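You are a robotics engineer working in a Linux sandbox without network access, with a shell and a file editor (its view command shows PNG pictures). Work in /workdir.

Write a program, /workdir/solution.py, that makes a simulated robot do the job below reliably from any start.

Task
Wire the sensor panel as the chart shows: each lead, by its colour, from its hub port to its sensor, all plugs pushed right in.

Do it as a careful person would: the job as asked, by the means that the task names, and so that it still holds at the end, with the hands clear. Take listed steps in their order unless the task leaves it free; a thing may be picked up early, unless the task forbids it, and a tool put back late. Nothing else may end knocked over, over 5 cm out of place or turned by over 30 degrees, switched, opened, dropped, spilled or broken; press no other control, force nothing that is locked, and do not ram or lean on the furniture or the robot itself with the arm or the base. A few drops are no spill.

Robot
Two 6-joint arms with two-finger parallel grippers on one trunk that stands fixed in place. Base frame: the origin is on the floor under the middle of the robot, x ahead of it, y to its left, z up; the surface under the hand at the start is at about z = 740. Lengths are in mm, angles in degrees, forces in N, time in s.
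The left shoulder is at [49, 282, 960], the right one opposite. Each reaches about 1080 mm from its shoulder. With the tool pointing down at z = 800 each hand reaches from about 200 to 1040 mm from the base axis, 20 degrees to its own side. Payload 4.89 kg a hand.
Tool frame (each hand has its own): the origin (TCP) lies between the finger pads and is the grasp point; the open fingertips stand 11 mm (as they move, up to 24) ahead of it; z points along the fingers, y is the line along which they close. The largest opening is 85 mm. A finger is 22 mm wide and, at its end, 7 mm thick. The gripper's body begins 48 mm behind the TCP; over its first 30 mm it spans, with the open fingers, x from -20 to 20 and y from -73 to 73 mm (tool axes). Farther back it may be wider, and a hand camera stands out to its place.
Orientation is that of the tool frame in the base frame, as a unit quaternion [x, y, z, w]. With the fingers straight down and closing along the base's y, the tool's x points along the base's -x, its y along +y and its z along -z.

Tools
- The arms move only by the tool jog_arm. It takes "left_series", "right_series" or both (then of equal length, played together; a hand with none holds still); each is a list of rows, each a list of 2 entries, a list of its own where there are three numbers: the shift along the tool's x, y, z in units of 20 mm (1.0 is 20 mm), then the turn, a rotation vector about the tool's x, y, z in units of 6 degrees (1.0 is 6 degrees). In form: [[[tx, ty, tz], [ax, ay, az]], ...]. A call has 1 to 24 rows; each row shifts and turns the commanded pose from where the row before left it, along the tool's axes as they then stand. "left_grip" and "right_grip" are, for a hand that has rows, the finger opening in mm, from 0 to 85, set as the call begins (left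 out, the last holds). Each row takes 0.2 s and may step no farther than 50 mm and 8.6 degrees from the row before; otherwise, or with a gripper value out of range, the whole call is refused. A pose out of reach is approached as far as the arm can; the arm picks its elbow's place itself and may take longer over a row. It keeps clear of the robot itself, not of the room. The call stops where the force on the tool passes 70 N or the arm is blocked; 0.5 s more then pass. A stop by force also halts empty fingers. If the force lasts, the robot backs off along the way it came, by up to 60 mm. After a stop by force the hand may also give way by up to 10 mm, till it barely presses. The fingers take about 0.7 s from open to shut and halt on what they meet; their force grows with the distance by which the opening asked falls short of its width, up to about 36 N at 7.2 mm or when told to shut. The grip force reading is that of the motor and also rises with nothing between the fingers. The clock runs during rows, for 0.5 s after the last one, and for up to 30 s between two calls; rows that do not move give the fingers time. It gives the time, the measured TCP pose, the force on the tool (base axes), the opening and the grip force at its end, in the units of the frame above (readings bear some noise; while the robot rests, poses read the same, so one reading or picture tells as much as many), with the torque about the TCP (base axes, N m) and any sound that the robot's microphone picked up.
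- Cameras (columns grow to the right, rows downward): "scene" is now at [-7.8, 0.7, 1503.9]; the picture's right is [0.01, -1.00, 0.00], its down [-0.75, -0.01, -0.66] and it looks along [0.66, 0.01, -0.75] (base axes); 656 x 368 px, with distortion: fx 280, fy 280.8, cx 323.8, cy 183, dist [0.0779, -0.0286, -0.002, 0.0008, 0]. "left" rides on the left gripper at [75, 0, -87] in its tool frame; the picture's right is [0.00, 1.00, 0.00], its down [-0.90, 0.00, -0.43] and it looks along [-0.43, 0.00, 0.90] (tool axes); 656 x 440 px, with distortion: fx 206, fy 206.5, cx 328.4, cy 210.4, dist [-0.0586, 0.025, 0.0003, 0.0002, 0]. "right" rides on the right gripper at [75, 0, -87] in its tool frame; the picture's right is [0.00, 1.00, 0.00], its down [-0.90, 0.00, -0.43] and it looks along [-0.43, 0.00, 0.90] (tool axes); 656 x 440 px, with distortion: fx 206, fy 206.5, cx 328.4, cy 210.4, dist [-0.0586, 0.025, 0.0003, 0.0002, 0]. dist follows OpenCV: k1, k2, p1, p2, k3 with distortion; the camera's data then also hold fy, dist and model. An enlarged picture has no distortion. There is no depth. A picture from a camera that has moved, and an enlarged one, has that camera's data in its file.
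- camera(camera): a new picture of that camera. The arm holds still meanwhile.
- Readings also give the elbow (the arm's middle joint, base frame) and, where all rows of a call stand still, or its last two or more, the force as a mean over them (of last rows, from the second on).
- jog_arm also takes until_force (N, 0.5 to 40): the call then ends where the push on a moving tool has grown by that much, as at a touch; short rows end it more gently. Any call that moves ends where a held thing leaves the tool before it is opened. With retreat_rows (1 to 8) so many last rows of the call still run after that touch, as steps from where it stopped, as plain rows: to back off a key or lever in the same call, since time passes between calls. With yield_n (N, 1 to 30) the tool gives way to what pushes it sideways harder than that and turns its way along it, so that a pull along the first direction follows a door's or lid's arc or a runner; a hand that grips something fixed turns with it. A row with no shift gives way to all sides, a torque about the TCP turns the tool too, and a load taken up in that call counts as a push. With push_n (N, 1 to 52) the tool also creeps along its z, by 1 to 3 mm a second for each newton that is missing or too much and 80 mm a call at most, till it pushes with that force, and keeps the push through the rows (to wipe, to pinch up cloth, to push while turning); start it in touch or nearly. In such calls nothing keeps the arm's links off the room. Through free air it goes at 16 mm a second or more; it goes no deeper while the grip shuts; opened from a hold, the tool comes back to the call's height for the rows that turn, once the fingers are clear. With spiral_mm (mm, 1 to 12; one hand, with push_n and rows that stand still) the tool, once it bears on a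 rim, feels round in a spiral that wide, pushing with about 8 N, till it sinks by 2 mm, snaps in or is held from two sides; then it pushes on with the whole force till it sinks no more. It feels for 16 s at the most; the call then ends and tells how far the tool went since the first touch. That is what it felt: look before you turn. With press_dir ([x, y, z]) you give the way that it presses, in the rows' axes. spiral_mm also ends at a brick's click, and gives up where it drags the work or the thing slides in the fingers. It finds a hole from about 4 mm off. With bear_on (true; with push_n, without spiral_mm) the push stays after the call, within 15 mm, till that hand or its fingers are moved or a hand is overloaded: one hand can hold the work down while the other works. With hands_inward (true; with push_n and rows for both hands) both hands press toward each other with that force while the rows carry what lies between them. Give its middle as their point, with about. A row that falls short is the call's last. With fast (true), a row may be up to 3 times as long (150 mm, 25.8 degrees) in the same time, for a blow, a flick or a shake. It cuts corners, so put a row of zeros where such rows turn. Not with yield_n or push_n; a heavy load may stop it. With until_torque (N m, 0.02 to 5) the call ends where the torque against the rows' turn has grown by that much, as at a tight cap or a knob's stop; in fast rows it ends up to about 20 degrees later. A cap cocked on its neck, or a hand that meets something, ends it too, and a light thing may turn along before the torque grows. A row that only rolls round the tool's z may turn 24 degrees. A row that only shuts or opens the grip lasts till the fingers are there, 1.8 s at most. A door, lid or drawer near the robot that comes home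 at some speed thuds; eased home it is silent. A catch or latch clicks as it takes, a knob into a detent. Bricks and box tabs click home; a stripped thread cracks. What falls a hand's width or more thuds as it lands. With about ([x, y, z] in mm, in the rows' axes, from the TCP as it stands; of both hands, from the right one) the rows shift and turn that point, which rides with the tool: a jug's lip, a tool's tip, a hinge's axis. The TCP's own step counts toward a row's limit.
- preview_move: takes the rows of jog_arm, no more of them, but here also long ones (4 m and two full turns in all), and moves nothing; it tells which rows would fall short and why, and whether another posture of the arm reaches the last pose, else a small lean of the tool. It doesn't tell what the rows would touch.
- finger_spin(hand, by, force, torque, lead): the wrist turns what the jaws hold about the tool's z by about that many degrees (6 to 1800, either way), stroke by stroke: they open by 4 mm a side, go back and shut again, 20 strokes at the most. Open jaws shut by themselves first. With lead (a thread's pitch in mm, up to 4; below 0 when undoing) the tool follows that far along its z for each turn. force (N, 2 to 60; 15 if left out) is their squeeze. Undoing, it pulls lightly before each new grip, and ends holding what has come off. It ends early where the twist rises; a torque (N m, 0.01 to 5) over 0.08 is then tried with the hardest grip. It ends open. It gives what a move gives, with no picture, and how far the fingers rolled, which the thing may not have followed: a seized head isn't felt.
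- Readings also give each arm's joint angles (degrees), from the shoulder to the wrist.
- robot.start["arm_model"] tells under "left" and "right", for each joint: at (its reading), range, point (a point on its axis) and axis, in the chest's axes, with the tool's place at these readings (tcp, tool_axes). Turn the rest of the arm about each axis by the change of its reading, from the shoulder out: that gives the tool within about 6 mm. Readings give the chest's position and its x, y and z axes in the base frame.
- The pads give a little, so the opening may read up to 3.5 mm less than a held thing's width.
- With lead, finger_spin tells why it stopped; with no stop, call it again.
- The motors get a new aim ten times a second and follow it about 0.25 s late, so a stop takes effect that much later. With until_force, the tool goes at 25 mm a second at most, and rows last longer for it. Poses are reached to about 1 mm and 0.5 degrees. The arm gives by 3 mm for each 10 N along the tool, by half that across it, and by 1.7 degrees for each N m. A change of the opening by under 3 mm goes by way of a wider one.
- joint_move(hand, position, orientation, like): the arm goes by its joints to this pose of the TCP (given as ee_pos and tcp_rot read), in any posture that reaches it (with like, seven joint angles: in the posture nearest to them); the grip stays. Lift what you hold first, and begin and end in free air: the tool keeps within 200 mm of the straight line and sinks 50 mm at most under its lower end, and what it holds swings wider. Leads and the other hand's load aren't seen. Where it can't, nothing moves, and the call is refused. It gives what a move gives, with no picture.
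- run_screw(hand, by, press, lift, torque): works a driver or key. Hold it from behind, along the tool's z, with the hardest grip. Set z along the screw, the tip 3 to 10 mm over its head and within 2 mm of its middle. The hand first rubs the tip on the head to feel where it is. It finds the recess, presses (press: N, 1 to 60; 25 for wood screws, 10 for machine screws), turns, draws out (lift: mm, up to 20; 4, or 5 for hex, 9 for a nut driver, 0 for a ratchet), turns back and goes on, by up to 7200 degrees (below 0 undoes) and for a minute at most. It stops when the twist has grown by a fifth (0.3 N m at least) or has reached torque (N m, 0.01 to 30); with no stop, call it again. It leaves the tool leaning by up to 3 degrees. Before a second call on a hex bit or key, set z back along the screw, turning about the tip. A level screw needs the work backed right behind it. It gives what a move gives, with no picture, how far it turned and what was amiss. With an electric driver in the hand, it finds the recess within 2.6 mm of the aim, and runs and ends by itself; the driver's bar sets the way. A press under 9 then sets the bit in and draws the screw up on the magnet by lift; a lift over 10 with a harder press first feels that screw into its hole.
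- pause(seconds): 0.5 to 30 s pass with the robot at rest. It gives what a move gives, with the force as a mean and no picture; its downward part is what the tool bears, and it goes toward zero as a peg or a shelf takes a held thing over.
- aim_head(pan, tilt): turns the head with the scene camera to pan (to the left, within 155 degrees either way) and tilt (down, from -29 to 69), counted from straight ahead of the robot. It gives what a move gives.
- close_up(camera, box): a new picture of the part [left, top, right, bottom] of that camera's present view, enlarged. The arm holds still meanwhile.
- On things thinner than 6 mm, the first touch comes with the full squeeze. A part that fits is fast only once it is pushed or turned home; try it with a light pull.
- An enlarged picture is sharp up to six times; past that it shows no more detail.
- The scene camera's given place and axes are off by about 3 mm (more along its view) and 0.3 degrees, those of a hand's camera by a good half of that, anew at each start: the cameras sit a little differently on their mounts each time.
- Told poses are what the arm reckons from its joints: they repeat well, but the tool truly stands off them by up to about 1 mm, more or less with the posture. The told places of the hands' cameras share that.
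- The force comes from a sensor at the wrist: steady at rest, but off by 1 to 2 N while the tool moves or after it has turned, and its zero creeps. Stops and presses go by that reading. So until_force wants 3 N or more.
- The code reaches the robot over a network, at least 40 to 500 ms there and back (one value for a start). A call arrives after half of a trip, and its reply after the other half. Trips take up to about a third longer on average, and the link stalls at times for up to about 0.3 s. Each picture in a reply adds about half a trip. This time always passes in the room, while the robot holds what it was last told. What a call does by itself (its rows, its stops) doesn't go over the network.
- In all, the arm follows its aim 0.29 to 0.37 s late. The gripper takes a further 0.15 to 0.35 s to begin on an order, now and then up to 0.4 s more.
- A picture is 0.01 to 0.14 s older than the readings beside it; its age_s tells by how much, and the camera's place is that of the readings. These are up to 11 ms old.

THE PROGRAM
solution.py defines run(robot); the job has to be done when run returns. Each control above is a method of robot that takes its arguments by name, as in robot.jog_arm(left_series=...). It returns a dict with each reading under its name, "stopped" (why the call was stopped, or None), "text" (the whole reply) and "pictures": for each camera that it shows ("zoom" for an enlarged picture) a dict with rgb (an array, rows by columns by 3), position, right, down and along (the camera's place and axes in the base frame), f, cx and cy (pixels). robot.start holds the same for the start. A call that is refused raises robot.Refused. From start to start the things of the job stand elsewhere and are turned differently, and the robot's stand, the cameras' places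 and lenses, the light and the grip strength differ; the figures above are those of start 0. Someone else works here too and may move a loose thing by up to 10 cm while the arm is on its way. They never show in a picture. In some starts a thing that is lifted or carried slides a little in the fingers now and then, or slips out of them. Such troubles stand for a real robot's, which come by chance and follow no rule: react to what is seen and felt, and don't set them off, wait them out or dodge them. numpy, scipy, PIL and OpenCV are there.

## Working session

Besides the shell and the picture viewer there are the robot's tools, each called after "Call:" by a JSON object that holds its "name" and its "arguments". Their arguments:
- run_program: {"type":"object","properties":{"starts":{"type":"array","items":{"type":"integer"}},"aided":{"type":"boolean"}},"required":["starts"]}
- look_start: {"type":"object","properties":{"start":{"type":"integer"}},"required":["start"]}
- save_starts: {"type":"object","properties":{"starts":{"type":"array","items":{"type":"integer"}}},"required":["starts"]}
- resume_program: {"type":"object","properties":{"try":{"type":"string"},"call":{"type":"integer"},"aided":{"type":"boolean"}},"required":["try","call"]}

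Start 0 reads:
clock: 0.0
left_ee_pos: [501.9, 249.9, 1093.7]
left_tcp_rot: [0.0, 1.0, 0.0, 0.0]
left_contact_force: [0.0, 0.0, 0.0]
left_moment: [0.0, 0.0, 0.0]
left_gripper_width: 85.1
left_grip_force: 0.2
left_joint angles: [4.6, -4.7, 0.0, 101.8, 97.1, 90.0, 4.6]
left_elbow: [24.9, 416.0, 1384.1]
right_ee_pos: [565.3, -184.1, 1069.2]
right_tcp_rot: [0.0, 1.0, 0.0, 0.0]
right_contact_force: [0.0, 0.0, 0.0]
right_moment: [0.0, 0.0, 0.0]
right_gripper_width: 85.1
right_grip_force: 0.0
right_joint angles: [11.1, 7.5, 0.0, 92.7, 100.3, 90.0, 11.2]
right_elbow: [113.0, -402.0, 1380.9]
chest position: [0.1, -0.2, 960.0]
chest axes: [[1.0, -0.0002, 0.0], [0.0002, 1.0, 0.0], [0.0, 0.0, 1.0]]
head pan, tilt: [0.6, 48.7]
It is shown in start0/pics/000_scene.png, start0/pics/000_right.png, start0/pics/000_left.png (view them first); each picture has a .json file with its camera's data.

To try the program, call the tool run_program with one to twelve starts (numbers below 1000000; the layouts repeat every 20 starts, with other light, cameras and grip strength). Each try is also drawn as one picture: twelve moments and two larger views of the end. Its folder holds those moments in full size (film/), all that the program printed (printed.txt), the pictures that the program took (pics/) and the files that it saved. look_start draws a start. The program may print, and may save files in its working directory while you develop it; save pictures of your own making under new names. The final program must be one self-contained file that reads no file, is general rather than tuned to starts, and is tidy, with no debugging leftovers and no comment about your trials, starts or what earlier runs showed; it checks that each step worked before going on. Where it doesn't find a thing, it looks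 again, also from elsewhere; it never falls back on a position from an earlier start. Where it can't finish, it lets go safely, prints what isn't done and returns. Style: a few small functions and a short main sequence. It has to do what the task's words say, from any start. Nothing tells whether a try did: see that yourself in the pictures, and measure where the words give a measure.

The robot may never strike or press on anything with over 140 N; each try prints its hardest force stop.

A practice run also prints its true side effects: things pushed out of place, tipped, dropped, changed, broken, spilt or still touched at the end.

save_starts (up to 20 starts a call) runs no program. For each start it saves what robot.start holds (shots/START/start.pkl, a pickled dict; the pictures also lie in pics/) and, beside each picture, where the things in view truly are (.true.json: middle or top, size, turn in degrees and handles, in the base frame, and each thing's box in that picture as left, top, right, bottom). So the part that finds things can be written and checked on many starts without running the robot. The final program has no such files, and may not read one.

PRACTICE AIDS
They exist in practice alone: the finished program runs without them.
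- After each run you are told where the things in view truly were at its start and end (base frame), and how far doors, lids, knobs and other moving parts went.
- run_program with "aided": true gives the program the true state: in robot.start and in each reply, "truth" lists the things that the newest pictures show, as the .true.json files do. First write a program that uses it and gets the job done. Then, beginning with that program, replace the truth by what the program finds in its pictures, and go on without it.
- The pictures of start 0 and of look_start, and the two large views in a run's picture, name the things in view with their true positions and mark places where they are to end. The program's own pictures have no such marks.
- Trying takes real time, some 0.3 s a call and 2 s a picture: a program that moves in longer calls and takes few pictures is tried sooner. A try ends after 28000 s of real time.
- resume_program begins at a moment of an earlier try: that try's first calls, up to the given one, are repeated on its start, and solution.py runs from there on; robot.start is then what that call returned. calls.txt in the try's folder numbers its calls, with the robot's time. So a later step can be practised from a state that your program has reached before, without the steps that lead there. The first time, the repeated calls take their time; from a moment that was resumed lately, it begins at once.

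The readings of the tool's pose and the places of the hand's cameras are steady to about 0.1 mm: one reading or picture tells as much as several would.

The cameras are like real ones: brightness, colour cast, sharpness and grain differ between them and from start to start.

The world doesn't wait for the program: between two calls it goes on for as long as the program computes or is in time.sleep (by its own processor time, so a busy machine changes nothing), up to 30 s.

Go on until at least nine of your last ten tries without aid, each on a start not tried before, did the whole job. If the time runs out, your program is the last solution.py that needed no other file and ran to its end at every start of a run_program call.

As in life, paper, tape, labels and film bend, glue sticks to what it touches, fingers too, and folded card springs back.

```bash
cd /workdir; ls -laR . | head -50; cat start0/pics/*.json; nproc; free -g; python3 --version
```

```text
.:
total 16
drwxr-xr-x  4 agent agent 4096 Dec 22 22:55 .
drwxr-xr-x 22 root  root  4096 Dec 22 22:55 ..
drwxr-xr-x  2 agent agent 4096 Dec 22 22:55 pics
drwxr-xr-x  3 agent agent 4096 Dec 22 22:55 start0

./pics:
total 8
drwxr-xr-x 2 agent agent 4096 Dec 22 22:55 .
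drwxr-xr-x 4 agent agent 4096 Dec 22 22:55 ..

./start0:
total 12
drwxr-xr-x 3 agent agent 4096 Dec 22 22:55 .
drwxr-xr-x 4 agent agent 4096 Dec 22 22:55 ..
drwxr-xr-x 2 agent agent 4096 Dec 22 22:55 pics

./start0/pics:
total 1248
drwxr-xr-x 2 agent agent   4096 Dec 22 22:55 .
drwxr-xr-x 3 agent agent   4096 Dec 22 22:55 ..
-rw-r--r-- 1 agent agent    272 Jan  1  1970 000_left.json
-rw-r--r-- 1 agent agent 454306 Jan  1  1970 000_left.png
-rw-r--r-- 1 agent agent    271 Jan  1  1970 000_right.json
-rw-r--r-- 1 agent agent 430417 Jan  1  1970 000_right.png
-rw-r--r-- 1 agent agent    268 Jan  1  1970 000_scene.json
-rw-r--r-- 1 agent agent 365045 Jan  1  1970 000_scene.png
{"position": [426.6, 250.8, 1180.2], "right": [-0.0003, 1.0, -0.0007], "down": [0.9021, 0.0006, 0.4315], "along": [0.4315, -0.0004, -0.9021], "f": 206.0, "cx": 328.4, "cy": 210.4, "fy": 206.5, "dist": [-0.0586, 0.025, 0.0003, 0.0002, 0], "model": "radial", "age_s": 0.067}{"position": [490.4, -184.2, 1155.8], "right": [0.0001, 1.0, -0.001], "down": [0.9022, 0.0003, 0.4312], "along": [0.4312, -0.0009, -0.9022], "f": 206.0, "cx": 328.4, "cy": 210.4, "fy": 206.5, "dist": [-0.0586, 0.025, 0.0003, 0.0002, 0], "model": "radial", "age_s": 0.074}{"position": [-7.8, 0.7, 1503.9], "right": [0.0096, -1.0, 0.0], "down": [-0.7507, -0.0072, -0.6606], "along": [0.6606, 0.0063, -0.7507], "f": 280.0, "cx": 323.8, "cy": 183.0, "fy": 280.8, "dist": [0.0779, -0.0286, -0.002, 0.0008, 0], "model": "radial", "age_s": 0.092}2
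               total        used        free      shared  buff/cache   available
Mem:               3           0           3           0           0           3
Swap:              0           0           0
Python 3.13.15
```

View /workdir/start0/pics/000_scene.png

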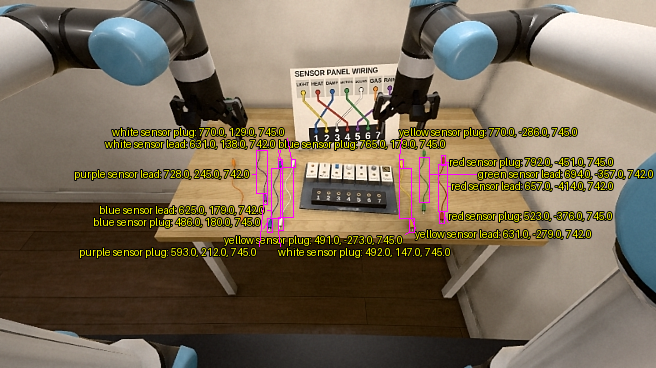

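View /workdir/start0/pics/000_right.png

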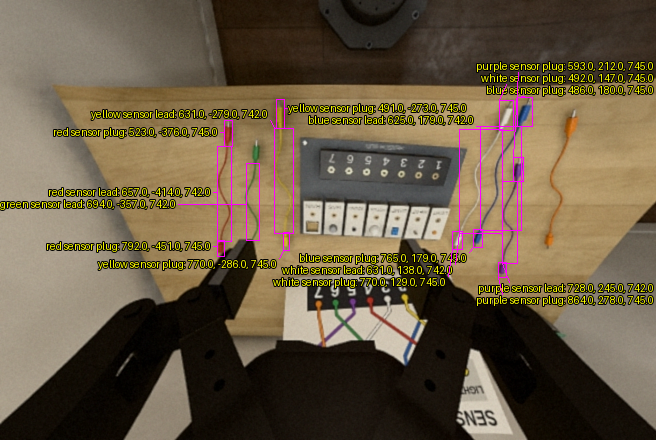

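View /workdir/start0/pics/000_left.png

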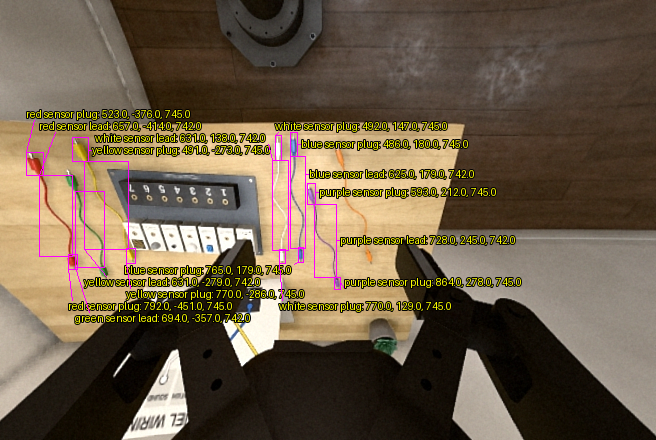

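Call:
{"name": "save_starts", "arguments": {"starts": [0,1,2,3,4,5,6,7,8,9,10,11,12,13,14,15,16,17,18,19]}}

```text
shots/0: start.pkl, pics/000_scene.true.json, pics/000_right.true.json, pics/000_left.true.json
shots/1: start.pkl, pics/000_scene.true.json, pics/000_right.true.json, pics/000_left.true.json
shots/2: start.pkl, pics/000_scene.true.json, pics/000_right.true.json, pics/000_left.true.json
shots/3: start.pkl, pics/000_scene.true.json, pics/000_right.true.json, pics/000_left.true.json
shots/4: start.pkl, pics/000_scene.true.json, pics/000_right.true.json, pics/000_left.true.json
shots/5: start.pkl, pics/000_scene.true.json, pics/000_right.true.json, pics/000_left.true.json
shots/6: start.pkl, pics/000_scene.true.json, pics/000_right.true.json, pics/000_left.true.json
shots/7: start.pkl, pics/000_scene.true.json, pics/000_right.true.json, pics/000_left.true.json
shots/8: start.pkl, pics/000_scene.true.json, pics/000_right.true.json, pics/000_left.true.json
shots/9: start.pkl, pics/000_scene.true.json, pics/000_right.true.json, pics/000_left.true.json
shots/10: start.pkl, pics/000_scene.true.json, pics/000_right.true.json, pics/000_left.true.json
shots/11: start.pkl, pics/000_scene.true.json, pics/000_right.true.json, pics/000_left.true.json
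shots/12: start.pkl, pics/000_scene.true.json, pics/000_right.true.json, pics/000_left.true.json
shots/13: start.pkl, pics/000_scene.true.json, pics/000_right.true.json, pics/000_left.true.json
shots/14: start.pkl, pics/000_scene.true.json, pics/000_right.true.json, pics/000_left.true.json
shots/15: start.pkl, pics/000_scene.true.json, pics/000_right.true.json, pics/000_left.true.json
shots/16: start.pkl, pics/000_scene.true.json, pics/000_right.true.json, pics/000_left.true.json
shots/17: start.pkl, pics/000_scene.true.json, pics/000_right.true.json, pics/000_left.true.json
shots/18: start.pkl, pics/000_scene.true.json, pics/000_right.true.json, pics/000_left.true.json
shots/19: start.pkl, pics/000_scene.true.json, pics/000_right.true.json, pics/000_left.true.json
```

Call:
{"name": "look_start", "arguments": {"start": 1}}

```text
clock: 0.0
left_ee_pos: [568.8, 334.0, 1047.9]
left_tcp_rot: [0.0, 1.0, 0.0, 0.0]
left_contact_force: [0.0, 0.0, 0.0]
left_moment: [0.0, 0.0, 0.0]
left_gripper_width: 85.1
left_grip_force: 0.0
left_joint angles: [-5.5, 2.4, 0.0, 101.6, 104.0, 90.0, -5.5]
left_elbow: [78.0, 415.0, 1385.0]
right_ee_pos: [546.9, -123.7, 996.4]
right_tcp_rot: [0.0, 1.0, -0.001, 0.001]
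right_contact_force: [0.0, 0.0, 0.0]
right_moment: [0.0, 0.0, 0.0]
right_gripper_width: 85.1
right_grip_force: 0.1
right_joint angles: [17.8, 11.8, 0.0, 98.8, 110.7, 90.1, 17.8]
right_elbow: [140.2, -386.9, 1375.8]
chest position: [0.1, -0.0, 960.0]
chest axes: [[1.0, -0.0002, 0.0], [0.0002, 1.0, 0.0], [0.0, 0.0, 1.0]]
head pan, tilt: [-0.5, 47.1]
pictures: runs/002_start1/pics/000_scene.png, runs/002_start1/pics/000_right.png, runs/002_start1/pics/000_left.png
```

```bash
cd /workdir; ls shots/0 shots/0/pics; cat shots/0/pics/000_scene.true.json; echo; python3 -c "
import pickle
d=pickle.load(open('shots/0/start.pkl','rb'))
for k,v in d.items():
    if k=='pictures':
        for c,p in v.items(): print(c,{a:(b if a!='rgb' else b.shape) for a,b in p.items()})
    else: print(k,':',v)
"; pip list 2>/dev/null
```

```text
shots/0:
pics
start.pkl

shots/0/pics:
000_left.json
000_left.png
000_left.true.json
000_right.json
000_right.png
000_right.true.json
000_scene.json
000_scene.png
000_scene.true.json
{"time_s": 0.0, "things": [{"name": "blue sensor lead", "centre": [625.0, 179.0, 742.0], "corners": [[741.0, 179.0, 745.0], [741.0, 179.0, 745.0], [509.0, 180.0, 745.0], [509.0, 180.0, 745.0]], "top_z": 745.0, "box": [271, 168, 280, 218]}, {"name": "blue sensor plug", "centre": [486.0, 180.0, 745.0], "size": [11.0, 11.0, 49.0], "yaw": 90.0, "tilt": 90, "foot_top_z": [740.0, 751.0], "box": [267, 218, 272, 232]}, {"name": "blue sensor plug", "centre": [765.0, 179.0, 745.0], "size": [11.0, 11.0, 49.0], "yaw": -90.0, "tilt": 90, "foot_top_z": [740.0, 751.0], "box": [278, 159, 282, 168]}, {"name": "yellow sensor lead", "centre": [631.0, -279.0, 742.0], "corners": [[747.0, -285.0, 745.0], [747.0, -285.0, 745.0], [515.0, -274.0, 745.0], [515.0, -274.0, 745.0]], "top_z": 745.0, "box":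 [399, 168, 411, 218]}, {"name": "yellow sensor plug", "centre": [491.0, -273.0, 745.0], "size": [11.0, 11.0, 49.0], "yaw": 87.0, "tilt": 90, "foot_top_z": [740.0, 751.0], "box": [409, 218, 414, 232]}, {"name": "yellow sensor plug", "centre": [770.0, -286.0, 745.0], "size": [11.0, 11.0, 49.0], "yaw": -93.0, "tilt": 90, "foot_top_z": [740.0, 751.0], "box": [399, 159, 403, 168]}, {"name": "white sensor lead", "centre": [631.0, 138.0, 742.0], "corners": [[746.0, 131.0, 745.0], [746.0, 131.0, 745.0], [515.0, 146.0, 745.0], [515.0, 146.0, 745.0]], "top_z": 745.0, "box": [282, 167, 293, 217]}, {"name": "white sensor plug", "centre": [492.0, 147.0, 745.0], "size": [11.0, 11.0, 49.0], "yaw": 86.0, "tilt": 90, "foot_top_z": [740.0, 751.0], "box": [278, 217, 283, 230]}, {"name": "white sensor plug", "centre": [770.0, 129.0, 745.0], "size": [11.0, 11.0, 49.0], "yaw": -94.0, "tilt": 90, "foot_top_z": [740.0, 751.0], "box": [291, 159, 295, 167]}, {"name": "red sensor lead", "centre": [657.0, -414.0, 742.0], "corners": [[769.0, -445.0, 745.0], [546.0, -382.0, 745.0], [546.0, -382.0, 745.0], [769.0, -445.0, 745.0]], "top_z": 745.0, "box": [438, 164, 447, 211]}, {"name": "red sensor plug", "centre": [523.0, -376.0, 745.0], "size": [11.0, 11.0, 49.0], "yaw": 74.0, "tilt": 90, "foot_top_z": [740.0, 751.0], "box": [439, 211, 444, 223]}, {"name": "red sensor plug", "centre": [792.0, -451.0, 745.0], "size": [11.0, 11.0, 49.0], "yaw": -106.0, "tilt": 90, "foot_top_z": [740.0, 751.0], "box": [441, 155, 445, 165]}, {"name": "purple sensor lead", "centre": [728.0, 245.0, 742.0], "corners": [[841.0, 272.0, 745.0], [841.0, 272.0, 745.0], [615.0, 217.0, 745.0], [615.0, 217.0, 745.0]], "top_z": 745.0, "box": [256, 150, 267, 193]}, {"name": "purple sensor plug", "centre": [593.0, 212.0, 745.0], "size":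 [11.0, 11.0, 49.0], "yaw": 104.0, "tilt": 90, "foot_top_z": [740.0, 751.0], "box": [263, 193, 267, 204]}, {"name": "purple sensor plug", "centre": [864.0, 278.0, 745.0], "size": [11.0, 11.0, 49.0], "yaw": -76.0, "tilt": 90, "foot_top_z": [740.0, 751.0]}, {"name": "green sensor lead", "centre": [694.0, -357.0, 742.0], "corners": [[808.0, -382.0, 745.0], [581.0, -331.0, 745.0], [581.0, -331.0, 745.0], [808.0, -382.0, 745.0]], "top_z": 745.0, "box": [419, 157, 429, 202]}]}
stopped : None
text : clock: 0.0
left_ee_pos: [501.9, 249.9, 1093.7]
left_tcp_rot: [0.0, 1.0, 0.0, 0.0]
left_contact_force: [0.0, 0.0, 0.0]
left_moment: [0.0, 0.0, 0.0]
left_gripper_width: 85.1
left_grip_force: 0.2
left_joint angles: [4.6, -4.7, 0.0, 101.8, 97.1, 90.0, 4.6]
left_elbow: [24.9, 416.0, 1384.1]
right_ee_pos: [565.3, -184.1, 1069.2]
right_tcp_rot: [0.0, 1.0, 0.0, 0.0]
right_contact_force: [0.0, 0.0, 0.0]
right_moment: [0.0, 0.0, 0.0]
right_gripper_width: 85.1
right_grip_force: 0.0
right_joint angles: [11.1, 7.5, 0.0, 92.7, 100.3, 90.0, 11.2]
right_elbow: [113.0, -402.0, 1380.9]
chest position: [0.1, -0.2, 960.0]
chest axes: [[1.0, -0.0002, 0.0], [0.0002, 1.0, 0.0], [0.0, 0.0, 1.0]]
head pan, tilt: [0.6, 48.7]
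clock : 0.0
left_ee_pos : [501.9, 249.9, 1093.7]
left_tcp_rot : [0.0, 1.0, 0.0, 0.0]
left_contact_force : [0.0, 0.0, 0.0]
left_moment : [0.0, 0.0, 0.0]
left_gripper_width : 85.1
left_grip_force : 0.2
left_joint angles : [4.6, -4.7, 0.0, 101.8, 97.1, 90.0, 4.6]
left_elbow : [24.9, 416.0, 1384.1]
right_ee_pos : [565.3, -184.1, 1069.2]
right_tcp_rot : [0.0, 1.0, 0.0, 0.0]
right_contact_force : [0.0, 0.0, 0.0]
right_moment : [0.0, 0.0, 0.0]
right_gripper_width : 85.1
right_grip_force : 0.0
right_joint angles : [11.1, 7.5, 0.0, 92.7, 100.3, 90.0, 11.2]
right_elbow : [113.0, -402.0, 1380.9]
chest position : [0.1, -0.2, 960.0]
chest axes : [[1.0, -0.0002, 0.0], [0.0002, 1.0, 0.0], [0.0, 0.0, 1.0]]
head pan, tilt : [0.6, 48.7]
scene {'position': array([-7.8000e+00,  7.0000e-01,  1.5039e+03]), 'right': array([ 0.0096, -1.    ,  0.    ]), 'down': array([-0.7507, -0.0072, -0.6606]), 'along': array([ 0.6606,  0.0063, -0.7507]), 'f': 280.0, 'cx': 323.8, 'cy': 183.0, 'fy': 280.8, 'dist': array([ 0.0779, -0.0286, -0.002 ,  0.0008,  0.    ]), 'model': 'radial', 'age_s': 0.092, 'rgb': (368, 656, 3)}
right {'position': array([ 490.4, -184.2, 1155.8]), 'right': array([ 1.e-04,  1.e+00, -1.e-03]), 'down': array([9.022e-01, 3.000e-04, 4.312e-01]), 'along': array([ 4.312e-01, -9.000e-04, -9.022e-01]), 'f': 206.0, 'cx': 328.4, 'cy': 210.4, 'fy': 206.5, 'dist': array([-0.0586,  0.025 ,  0.0003,  0.0002,  0.    ]), 'model': 'radial', 'age_s': 0.074, 'rgb': (440, 656, 3)}
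left {'position': array([ 426.6,  250.8, 1180.2]), 'right': array([-3.e-04,  1.e+00, -7.e-04]), 'down': array([9.021e-01, 6.000e-04, 4.315e-01]), 'along': array([ 4.315e-01, -4.000e-04, -9.021e-01]), 'f': 206.0, 'cx': 328.4, 'cy': 210.4, 'fy': 206.5, 'dist': array([-0.0586,  0.025 ,  0.0003,  0.0002,  0.    ]), 'model': 'radial', 'age_s': 0.067, 'rgb': (440, 656, 3)}
arm_model : {'left': {'at': [4.6, -4.74, 0.0, 101.78, 97.08, 90.01, 4.6], 'range': [[-170.0, 170.0], [-95.0, 112.0], [0.0, 0.0], [2.0, 164.0], [-66.0, 273.0], [-170.0, 170.0], [-175.0, 175.0]], 'point': [[60.0, 420.0, 0.0], [48.9, 282.4, 0.0], [48.9, 282.4, 0.0], [24.5, 415.8, 423.5], [412.2, 384.7, 375.5], [402.1, 258.1, 375.5], [501.8, 250.1, 275.5]], 'axis': [[0.0, 0.0, -1.0], [0.0801, 0.9968, 0.0], [0.0, 0.0, 0.0], [0.0801, 0.9968, 0.0], [-0.0801, -0.9968, 0.0], [0.9968, -0.0801, 0.0006], [-0.0006, -0.0001, 1.0]], 'slides': [False, False, False, False, False, False, False], 'tcp': [501.9, 250.1, 133.5], 'tool_axes': [[-1.0, -0.0001, -0.0006], [-0.0001, 1.0, 0.0001], [0.0006, 0.0001, -1.0]]}, 'right': {'at': [11.14, 7.54, 0.0, 92.75, 100.3, 90.02, 11.16], 'range': [[-170.0, 170.0], [-95.0, 112.0], [0.0, 0.0], [2.0, 164.0], [-66.0, 273.0], [-170.0, 170.0], [-175.0, 175.0]], 'point': [[60.0, -420.0, 0.0], [33.3, -284.6, 0.0], [33.3, -284.6, 0.0], [113.4, -402.4, 421.3], [491.8, -327.8, 351.3], [467.3, -203.2, 351.3], [565.4, -183.9, 251.4]], 'axis': [[0.0, 0.0, 1.0], [-0.1932, 0.9812, 0.0], [0.0, 0.0, 0.0], [-0.1932, 0.9812, 0.0], [0.1932, -0.9812, 0.0], [-0.9812, -0.1932, -0.0003], [0.0003, -0.0003, -1.0]], 'slides': [False, False, False, False, False, False, False], 'tcp': [565.5, -184.0, 109.3], 'tool_axes': [[-1.0, 0.0004, -0.0003], [0.0004, 1.0, -0.0003], [0.0003, -0.0003, -1.0]]}}
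```

View /workdir/shots/0/pics/000_scene.png

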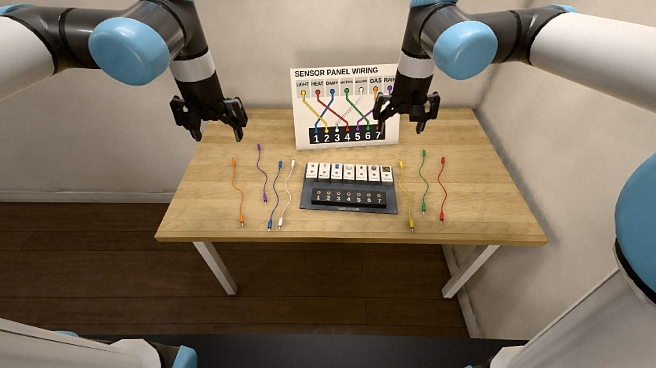

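View /workdir/runs/002_start1/pics/000_scene.png

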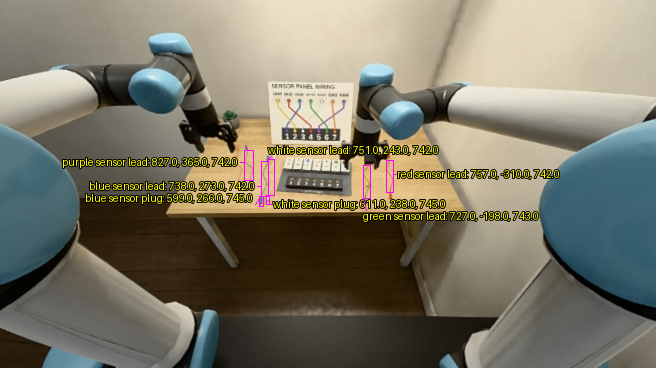

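```bash
cd /workdir; mkdir -p dev; cat > dev/mont.py <<'E'
import pickle,cv2,numpy as np,json
def proj(p,P):
    d=np.asarray(P,float)-p['position']
    x=d@p['right'];y=d@p['down'];z=d@p['along']
    x=x/z;y=y/z
    k1,k2,p1,p2,k3=p.get('dist',np.zeros(5))
    r=x*x+y*y
    s=1+k1*r+k2*r*r+k3*r**3
    xd=x*s+2*p1*x*y+p2*(r+2*x*x); yd=y*s+p1*(r+2*y*y)+2*p2*x*y
    return np.stack([p['f']*xd+p['cx'],p.get('fy',p['f'])*yd+p['cy']],-1)
ims=[]
for s in range(20):
    d=pickle.load(open(f'shots/{s}/start.pkl','rb'))
    p=d['pictures']['scene']
    print(s,p['rgb'].shape,p['f'],p['position'],d['head pan, tilt'],d['pictures']['left']['f'],d['pictures']['left']['rgb'].shape,d['left_ee_pos'],d['right_ee_pos'],d['chest position'])
    c=proj(p,[750,0,800])
    h=p['f']*0.45
    M=np.array([[ 240/(h*1.4),0,240-c[0]*240/(h*1.4)],[0,240/(h*1.4),150-c[1]*240/(h*1.4)]])
    im=cv2.warpAffine(p['rgb'][...,::-1],M,(480,300),flags=cv2.INTER_CUBIC)
    cv2.putText(im,str(s),(5,20),0,0.7,(0,255,255),2)
    ims.append(im)
cv2.imwrite('dev/m0.png',np.vstack([np.hstack(ims[i*3:i*3+3]) for i in range(3)]))
ims.append(np.zeros_like(im))
cv2.imwrite('dev/m1.png',np.vstack([np.hstack(ims[9+i*3:9+i*3+3]) for i in range(4)]))
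E
python3 dev/mont.py; python3 - <<'E'
import json,glob
names=set()
for f in glob.glob('/workdir/shots/*/pics/*.true.json'):
    for t in json.load(open(f))['things']: names.add(t['name'])
print(names)
E
```

```text
0 (368, 656, 3) 280.0 [-7.8000e+00  7.0000e-01  1.5039e+03] [0.6, 48.7] 206.0 (440, 656, 3) [501.9, 249.9, 1093.7] [565.3, -184.1, 1069.2] [0.1, -0.2, 960.0]
1 (368, 656, 3) 228.8 [-6.4000e+00 -8.0000e-01  1.5061e+03] [-0.5, 47.1] 206.0 (440, 656, 3) [568.8, 334.0, 1047.9] [546.9, -123.7, 996.4] [0.1, -0.0, 960.0]
2 (368, 656, 3) 264.5 [  -6.3    8.6 1507. ] [6.1, 46.4] 206.0 (440, 656, 3) [667.6, 390.5, 1031.7] [550.8, -104.2, 993.4] [0.1, 0.1, 959.9]
3 (368, 656, 3) 278.7 [-7.6000e+00 -3.0000e-01  1.5042e+03] [-0.2, 48.4] 206.0 (440, 656, 3) [602.9, 441.9, 1041.8] [672.2, -166.7, 1023.3] [-0.1, -0.1, 960.1]
4 (368, 656, 3) 229.2 [ -10.8   -5.1 1499.7] [-3.8, 51.8] 206.0 (440, 656, 3) [607.3, 370.3, 1090.7] [589.3, -88.8, 990.4] [0.1, 0.0, 960.1]
5 (368, 656, 3) 267.3 [ -10.5    5.8 1500.4] [4.4, 51.3] 206.0 (440, 656, 3) [602.6, 362.7, 1087.1] [644.1, -249.3, 1003.2] [0.0, 0.1, 959.9]
6 (368, 656, 3) 239.9 [ -10.4   14.3 1501.9] [10.7, 50.2] 206.0 (440, 656, 3) [660.9, 369.6, 1037.9] [547.4, -119.7, 1040.9] [-0.0, 0.1, 960.0]
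7 (368, 656, 3) 242.0 [ -10.3   -2.7 1500.3] [-2.1, 51.3] 206.0 (440, 656, 3) [604.3, 348.5, 1048.5] [695.3, -214.2, 1013.0] [-0.1, 0.0, 960.0]
8 (368, 656, 3) 290.5 [  -7.6   -9.3 1505.1] [-6.7, 47.8] 206.0 (440, 656, 3) [568.4, 242.1, 1053.8] [621.4, -277.6, 1033.2] [0.1, -0.0, 959.9]
9 (368, 656, 3) 247.9 [ -12.7   -5.1 1497.4] [-4.0, 53.6] 206.0 (440, 656, 3) [569.4, 415.2, 1018.6] [547.7, -119.5, 1007.2] [-0.0, -0.1, 959.9]
10 (368, 656, 3) 256.3 [ -10.7   -9.2 1500.6] [-7.0, 51.2] 206.0 (440, 656, 3) [615.8, 270.9, 1063.0] [638.9, -308.8, 1004.9] [-0.0, 0.2, 959.9]
11 (368, 656, 3) 297.7 [ -11.9  -10.3 1499.2] [-7.9, 52.3] 206.0 (440, 656, 3) [613.6, 287.7, 991.4] [531.1, -178.6, 1094.3] [-0.1, 0.1, 960.0]
12 (368, 656, 3) 240.8 [  -8.6   -5.3 1503. ] [-3.9, 49.4] 206.0 (440, 656, 3) [672.3, 445.8, 1009.7] [544.7, -132.8, 1092.7] [-0.2, 0.0, 960.1]
13 (368, 656, 3) 271.5 [-1.0200e+01  1.0000e-01  1.5005e+03] [0.0, 51.2] 206.0 (440, 656, 3) [562.9, 302.6, 1074.6] [678.3, -304.3, 1027.4] [0.0, -0.2, 959.8]
14 (368, 656, 3) 279.0 [  -8.1   -5.  1503.7] [-3.6, 48.9] 206.0 (440, 656, 3) [620.7, 363.2, 992.9] [570.9, -225.2, 1085.7] [-0.1, 0.1, 959.9]
15 (368, 656, 3) 293.9 [  -9.3    3.5 1501.9] [2.6, 50.2] 206.0 (440, 656, 3) [601.9, 467.7, 1009.4] [557.6, -55.5, 1077.8] [-0.1, -0.0, 960.2]
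16 (368, 656, 3) 257.4 [  -8.8    3.2 1501.5] [2.3, 50.1] 206.0 (440, 656, 3) [654.1, 336.3, 1028.0] [547.8, -118.0, 1038.8] [-0.1, -0.0, 960.1]
17 (368, 656, 3) 242.4 [  -8.1   -1.8 1503.6] [-1.3, 48.9] 206.0 (440, 656, 3) [686.3, 363.4, 1064.4] [624.7, -249.3, 1039.8] [-0.1, -0.0, 960.0]
18 (368, 656, 3) 250.4 [  -6.8   -2.3 1505.5] [-1.7, 47.5] 206.0 (440, 656, 3) [547.5, 341.9, 1095.4] [537.2, -159.6, 1025.6] [0.0, 0.0, 959.9]
19 (368, 656, 3) 300.3 [  -7.7   13.9 1506. ] [10.0, 47.2] 206.0 (440, 656, 3) [555.4, 296.3, 1028.4] [533.5, -171.2, 1091.9] [-0.0, -0.1, 960.0]
{'purple sensor plug', 'yellow sensor plug', 'red sensor lead', 'white sensor plug', 'red sensor plug', 'purple sensor lead', 'blue sensor plug', 'yellow sensor lead', 'green sensor plug', 'blue sensor lead', 'green sensor lead', 'white sensor lead'}
```

View /workdir/dev/m0.png

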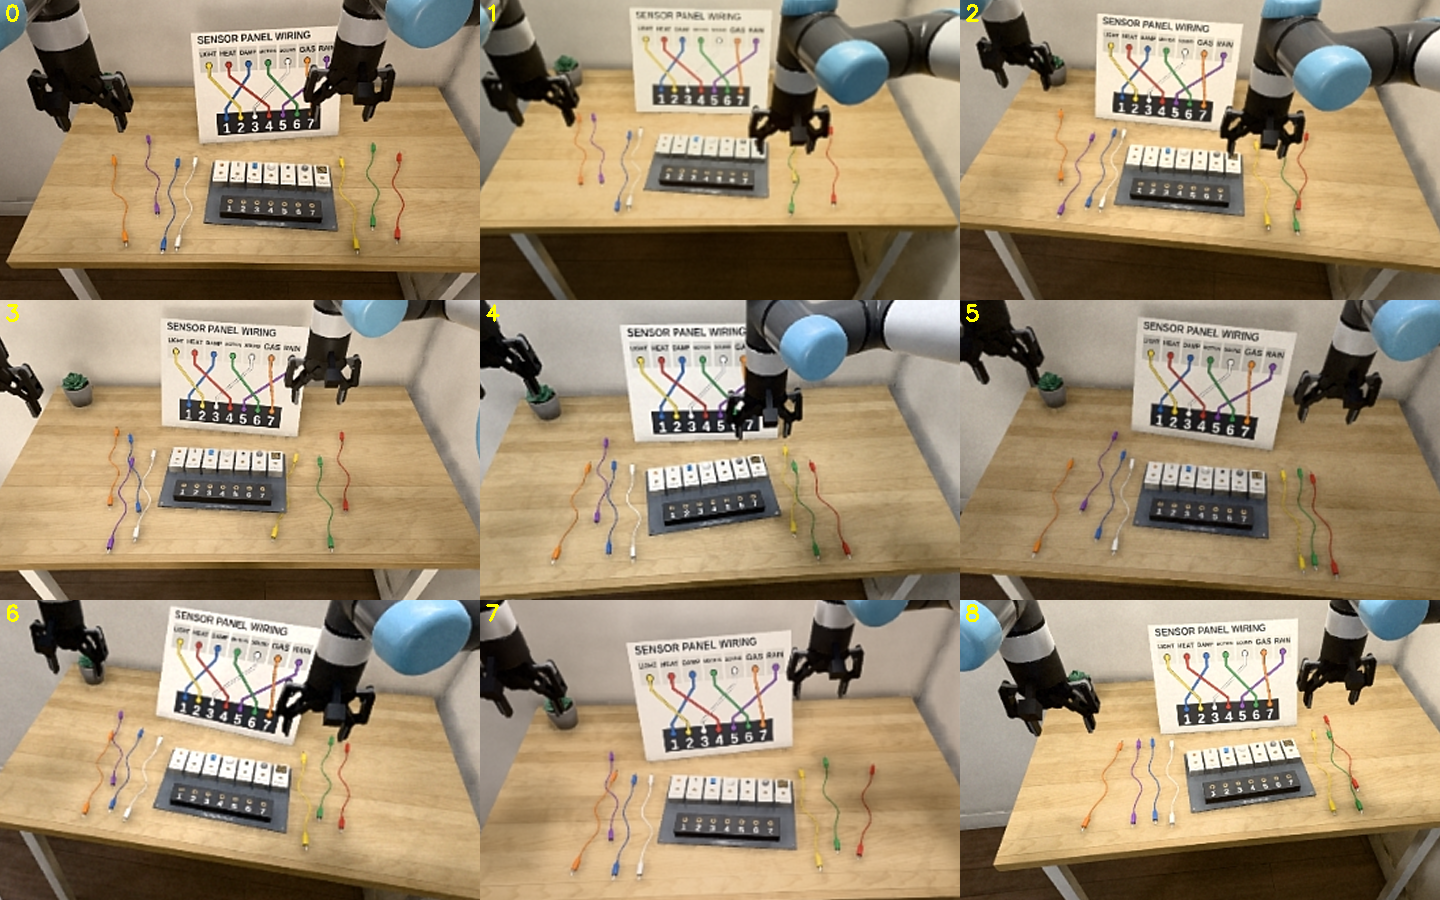

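View /workdir/dev/m1.png

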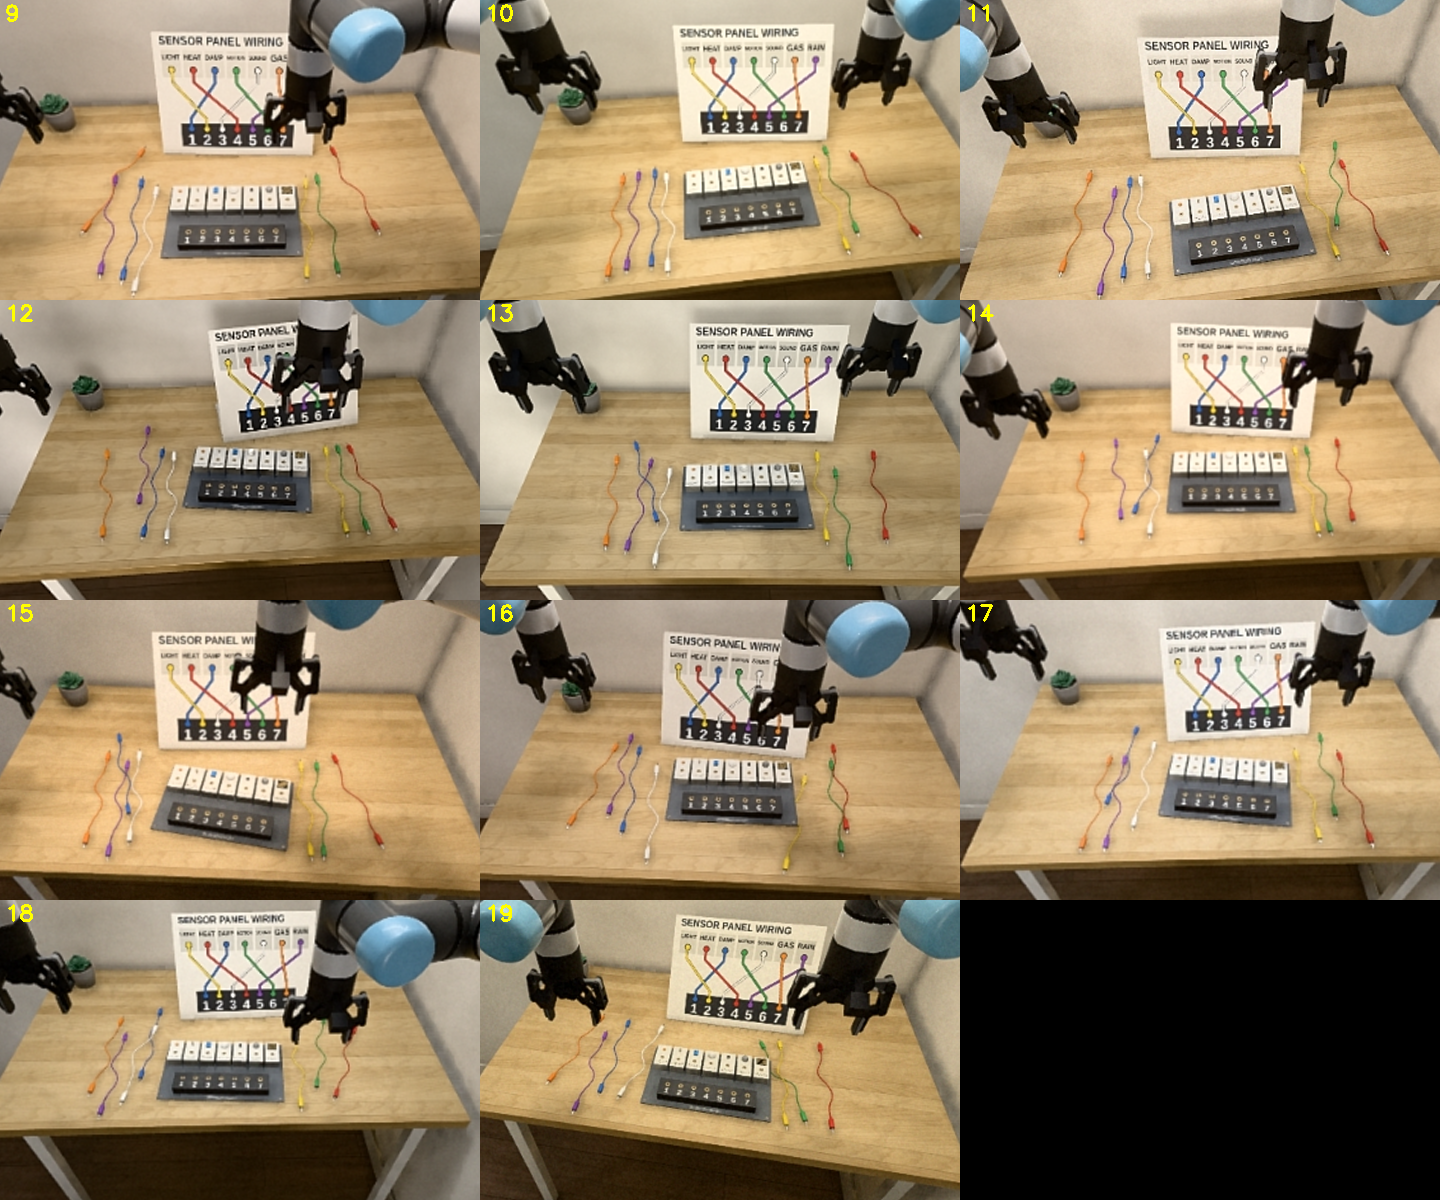

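```bash
cd /workdir; cat > dev/lib0.py <<'E'
import numpy as np, cv2, pickle
from scipy.spatial.transform import Rotation as Rot, Slerp

DOWN = Rot.from_quat([0,1,0,0]).as_matrix()
def rz(a): return Rot.from_euler('z',a,degrees=True).as_matrix()
def ry(a): return Rot.from_euler('y',a,degrees=True).as_matrix()
def rx(a): return Rot.from_euler('x',a,degrees=True).as_matrix()
class Rig:
    def __init__(s,robot):
        s.r=robot; s.last=robot.start; s.n=0
    def pose(s,h):
        return np.array(s.last[h+'_ee_pos'],float), Rot.from_quat(s.last[h+'_tcp_rot']).as_matrix()
    def rows(s,p0,R0,p1,R1,step=45,turn=8):
        rv=Rot.from_matrix(R0.T@R1).as_rotvec(degrees=True)
        n=int(max(1,np.ceil(np.linalg.norm(p1-p0)/step),np.ceil(np.linalg.norm(rv)/turn)))
        out=[];R=R0
        for i in range(n):
            out.append([(R.T@(p1-p0)/n/20).tolist(),(rv/n/6).tolist()])
            R=R@Rot.from_rotvec(rv/n,degrees=True).as_matrix()
        return out
    def go(s,h,p,R=None,grip=None,step=45,**kw):
        p0,R0=s.pose(h)
        if R is None: R=R0
        rows=s.rows(p0,R0,np.array(p,float),R,step)
        for i in range(0,len(rows),24):
            a={h+'_series':rows[i:i+24]}
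            if grip is not None: a[h+'_grip']=grip
            s.last=s.r.jog_arm(**a,**kw)
        p1,R1=s.pose(h)
        print(h,'go',np.round(p,1),'err',np.round(p1-p,1),np.round(Rot.from_matrix(R1@R.T).as_rotvec(degrees=True),2),'F',s.last[h+'_contact_force'],'w',s.last[h+'_gripper_width'],'j',s.last[h+'_joint angles'],s.last['stopped'],list(s.last['pictures']), 't',s.last['clock'])
        return s.last
    def save(s,name,pic):
        pickle.dump(pic,open(name+'.pkl','wb'))
        cv2.imwrite(name+'.png',pic['rgb'][...,::-1])
E
cat dev/lib0.py > solution.py; cat >> solution.py <<'E'
def run(robot):
    g=Rig(robot)
    r=g.go('right',[560,-400,1050],DOWN)
    print(r['text'])
    r=robot.close_up(camera='scene',box=[280,60,410,160]); g.save('chart',r['pictures']['zoom']); print(r['text']); print({k:v for k,v in r['pictures']['zoom'].items() if k!='rgb'},r['pictures']['zoom']['rgb'].shape)
    r=robot.close_up(camera='scene',box=[290,150,410,220]); g.save('panel',r['pictures']['zoom'])
    g.go('right',[690,-70,900],DOWN@ry(-25.5) if 0 else DOWN)
    r=robot.camera(camera='right'); g.save('p1',r['pictures']['right'])
    r=robot.close_up(camera='right',box=[200,60,460,260]); g.save('p2',r['pictures']['zoom'])
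    g.go('right',[740,-70,860],DOWN)
    r=robot.camera(camera='right'); g.save('p3',r['pictures']['right'])
    r=robot.close_up(camera='right',box=[260,100,400,200]); g.save('p4',r['pictures']['zoom'])
    g.go('right',[540,-380,880],DOWN)
    g.go('right',[540,-380,790],DOWN)
    r=robot.camera(camera='right'); g.save('p5',r['pictures']['right'])
    r=robot.close_up(camera='right',box=[260,100,400,230]); g.save('p6',r['pictures']['zoom'])
E
```

```text
(no output)
```

Call:
{"name": "run_program", "arguments": {"starts": [0], "aided": true}}

```text
start 0: the program ran to its end; ended at 11 s after 13 calls; force stops 0; side effects: none; picture: runs/003_start0/film.png
truly, at the start (base frame, mm): blue sensor lead middle [625.0, 179.0, 742.0]; blue sensor plug middle [486.0, 180.0, 745.0], turned 90.0 degrees; blue sensor plug middle [765.0, 179.0, 745.0], turned -90.0 degrees; yellow sensor lead middle [631.0, -279.0, 742.0]; yellow sensor plug middle [491.0, -273.0, 745.0], turned 87.0 degrees; yellow sensor plug middle [770.0, -286.0, 745.0], turned -93.0 degrees; white sensor lead middle [631.0, 138.0, 742.0]; white sensor plug middle [492.0, 147.0, 745.0], turned 86.0 degrees; white sensor plug middle [770.0, 129.0, 745.0], turned -94.0 degrees; red sensor lead middle [657.0, -414.0, 742.0]; red sensor plug middle [523.0, -376.0, 745.0], turned 74.0 degrees; red sensor plug middle [792.0, -451.0, 745.0], turned -106.0 degrees; purple sensor lead middle [728.0, 245.0, 742.0]; purple sensor plug middle [593.0, 212.0, 745.0], turned 104.0 degrees; purple sensor plug middle [864.0, 278.0, 745.0], turned -76.0 degrees; green sensor lead middle [694.0, -357.0, 742.0]
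truly, at the end (base frame, mm): blue sensor lead middle [625.0, 179.0, 742.0]; blue sensor plug middle [486.0, 180.0, 745.0], turned 90.0 degrees; blue sensor plug middle [765.0, 179.0, 745.0], turned -90.0 degrees; yellow sensor lead middle [631.0, -279.0, 742.0]; yellow sensor plug middle [491.0, -273.0, 745.0], turned 87.0 degrees; yellow sensor plug middle [770.0, -286.0, 745.0], turned -93.0 degrees; white sensor lead middle [631.0, 138.0, 742.0]; white sensor plug middle [492.0, 147.0, 745.0], turned 86.0 degrees; white sensor plug middle [770.0, 129.0, 745.0], turned -94.0 degrees; red sensor lead middle [657.0, -414.0, 742.0]; red sensor plug middle [523.0, -376.0, 745.0], turned 74.0 degrees; red sensor plug middle [792.0, -451.0, 745.0], turned -106.0 degrees; purple sensor lead middle [728.0, 245.0, 742.0]; purple sensor plug middle [593.0, 212.0, 745.0], turned 104.0 degrees; purple sensor plug middle [864.0, 278.0, 745.0], turned -76.0 degrees; green sensor lead middle [694.0, -357.0, 742.0]
right go [ 560 -400 1050] err [-0.6 -0.1  0.2] [0.23 0.   0.  ] F [-1.2, 0.4, 0.0] w 85.1 j [-13.3, 0.1, 0.0, 103.6, 103.7, 89.8, -13.3] None [] t 1.8
clock: 1.8
left_ee_pos: [502.1, 249.7, 1093.7]
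left_tcp_rot: [0.0, 1.0, 0.0, 0.0]
left_contact_force: [-0.6, 0.4, -0.1]
left_moment: [-0.06, -0.07, 0.02]
left_gripper_width: 85.1
left_grip_force: 0.1
left_joint angles: [4.6, -4.7, 0.0, 101.8, 97.1, 90.0, 4.6]
left_elbow: [24.9, 416.0, 1384.1]
right_ee_pos: [559.4, -400.1, 1050.2]
right_tcp_rot: [0.0, 1.0, 0.002, 0.0]
right_contact_force: [-1.2, 0.4, 0.0]
right_moment: [-0.07, -0.16, 0.0]
right_gripper_width: 85.1
right_grip_force: 0.0
right_joint angles: [-13.3, 0.1, 0.0, 103.6, 103.7, 89.8, -13.3]
right_elbow: [62.1, -413.0, 1385.2]
right joints allow a turn about the tool's z of: [180.0, -160.0]
chest position: [0.1, -0.3, 960.0]
chest axes: [[1.0, -0.0001, 0.0], [0.0001, 1.0, 0.0001], [0.0, -0.0001, 1.0]]
head pan, tilt: [0.6, 48.7]
3.81 times; it has an f, cx and cy of its own
{'position': array([-7.7000e+00,  6.0000e-01,  1.5039e+03]), 'right': array([ 9.7e-03, -1.0e+00, -1.0e-04]), 'down': array([-0.7507, -0.0072, -0.6606]), 'along': array([ 0.6605,  0.0065, -0.7508]), 'f': 1065.8, 'cx': 248.3, 'cy': 459.2, 'age_s': 0.065} (373, 656, 3)
right go [690 -70 900] err [-0.1 -0.4 -0.8] [-0.23  0.11  0.  ] F [-0.7, -0.9, 1.1] w 85.1 j [18.3, 36.2, 0.0, 78.1, 114.2, 90.1, 18.4] None [] t 4.5
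right go [740 -70 860] err [ 1.  -0.4 -0.4] [-0.23  0.23  0.  ] F [-0.4, -0.2, 0.2] w 85.1 j [17.1, 44.4, 0.0, 69.9, 114.1, 90.2, 17.2] None [] t 6.1
right go [ 540 -380  880] err [-0.4  0.3 -2.5] [ 0.34 -0.34  0.  ] F [-0.6, -0.3, -0.2] w 85.1 j [-11.5, 9.2, 0.0, 122.4, 131.9, 89.7, -11.5] None [] t 9.1
right go [ 540 -380  790] err [ 0.7 -0.3  1.1] [-0.23  0.11  0.  ] F [-0.7, -0.7, 0.6] w 85.1 j [-11.3, 20.1, 0.0, 126.2, 146.3, 90.2, -11.3] None [] t 10.2
```

```bash
cd /workdir; ls -R runs/003_start0; cat runs/003_start0/calls.txt
```

```text
runs/003_start0:
calls.txt
chart.pkl
chart.png
film
film.png
p1.pkl
p1.png
p2.pkl
p2.png
p3.pkl
p3.png
p4.pkl
p4.png
p5.pkl
p5.png
p6.pkl
p6.png
panel.pkl
panel.png
pics
printed.txt
solution.py

runs/003_start0/film:
00_0s.png
01_0s.png
02_0s.png
03_6s.png
04_6s.png
05_6s.png
06_6s.png
07_6s.png
08_6s.png
09_11s.png
10_11s.png
11_11s.png

runs/003_start0/pics:
000_left.json
000_left.png
000_right.json
000_right.png
000_scene.json
000_scene.png
002_zoom.json
002_zoom.png
003_zoom.json
003_zoom.png
005_right.json
005_right.png
006_zoom.json
006_zoom.png
009_right.json
009_right.png
010_zoom.json
010_zoom.png
013_right.json
013_right.png
014_zoom.json
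014_zoom.png
1 1.8 s jog_arm
2 1.8 s close_up
3 1.9 s close_up
4 4.5 s jog_arm
5 4.6 s camera
6 4.9 s close_up
7 6.1 s jog_arm
8 6.2 s camera
9 6.3 s close_up
10 9.1 s jog_arm
11 10.2 s jog_arm
12 10.3 s camera
13 10.4 s close_up
```

```bash
cd /workdir; cat > dev/tile.py <<'E'
import sys,cv2,numpy as np
# usage: tile.py out cols width files...
out=sys.argv[1];cols=int(sys.argv[2]);w=int(sys.argv[3]);fs=sys.argv[4:]
ims=[]
for f in fs:
    im=cv2.imread(f); h=int(im.shape[0]*w/im.shape[1]); im=cv2.resize(im,(w,h),interpolation=cv2.INTER_AREA if w<im.shape[1] else cv2.INTER_CUBIC)
    cv2.putText(im,f.split('/')[-1][:-4],(3,14),0,0.5,(0,0,0),3);cv2.putText(im,f.split('/')[-1][:-4],(3,14),0,0.5,(0,255,255),1); ims.append(im)
rows=[]
for i in range(0,len(ims),cols):
    r=ims[i:i+cols]; H=max(x.shape[0] for x in r)
    r=[np.pad(x,((0,H-x.shape[0]),(0,0),(0,0))) for x in r]+[np.zeros((H,w,3),np.uint8)]*(cols-len(r))
    rows.append(np.hstack(r))
cv2.imwrite(out,np.vstack(rows))
E
cd runs/003_start0; python3 ../../dev/tile.py ../../dev/t.png 2 656 chart.png panel.png p1.png p2.png p3.png p4.png p5.png p6.png; for f in pics/*zoom.json; do cat $f; echo; done
```

```text
{"position": [-7.7, 0.6, 1503.9], "right": [0.0097, -1.0, -0.0001], "down": [-0.7507, -0.0072, -0.6606], "along": [0.6605, 0.0065, -0.7508], "f": 1065.8, "cx": 248.3, "cy": 459.2, "age_s": 0.065}
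{"position": [-7.8, 0.8, 1503.9], "right": [0.0097, -1.0, 0.0001], "down": [-0.7507, -0.0073, -0.6606], "along": [0.6606, 0.0064, -0.7507], "f": 1498.3, "cx": 189.3, "cy": 175.6, "age_s": 0.095}
{"position": [615.0, -70.2, 984.9], "right": [0.0003, 1.0, -0.0038], "down": [0.903, 0.0014, 0.4296], "along": [0.4296, -0.0036, -0.903], "f": 443.7, "cx": 324.5, "cy": 334.7, "age_s": 0.068}
{"position": [666.1, -70.7, 946.3], "right": [-0.0, 1.0, -0.0044], "down": [0.9032, 0.002, 0.4292], "along": [0.4292, -0.004, -0.9032], "f": 895.2, "cx": 320.7, "cy": 488.8, "age_s": 0.076}
{"position": [465.4, -380.3, 877.1], "right": [-0.0011, 1.0, -0.0047], "down": [0.9026, 0.003, 0.4306], "along": [0.4306, -0.0037, -0.9026], "f": 691.7, "cx": 322.4, "cy": 377.7, "age_s": 0.071}
```

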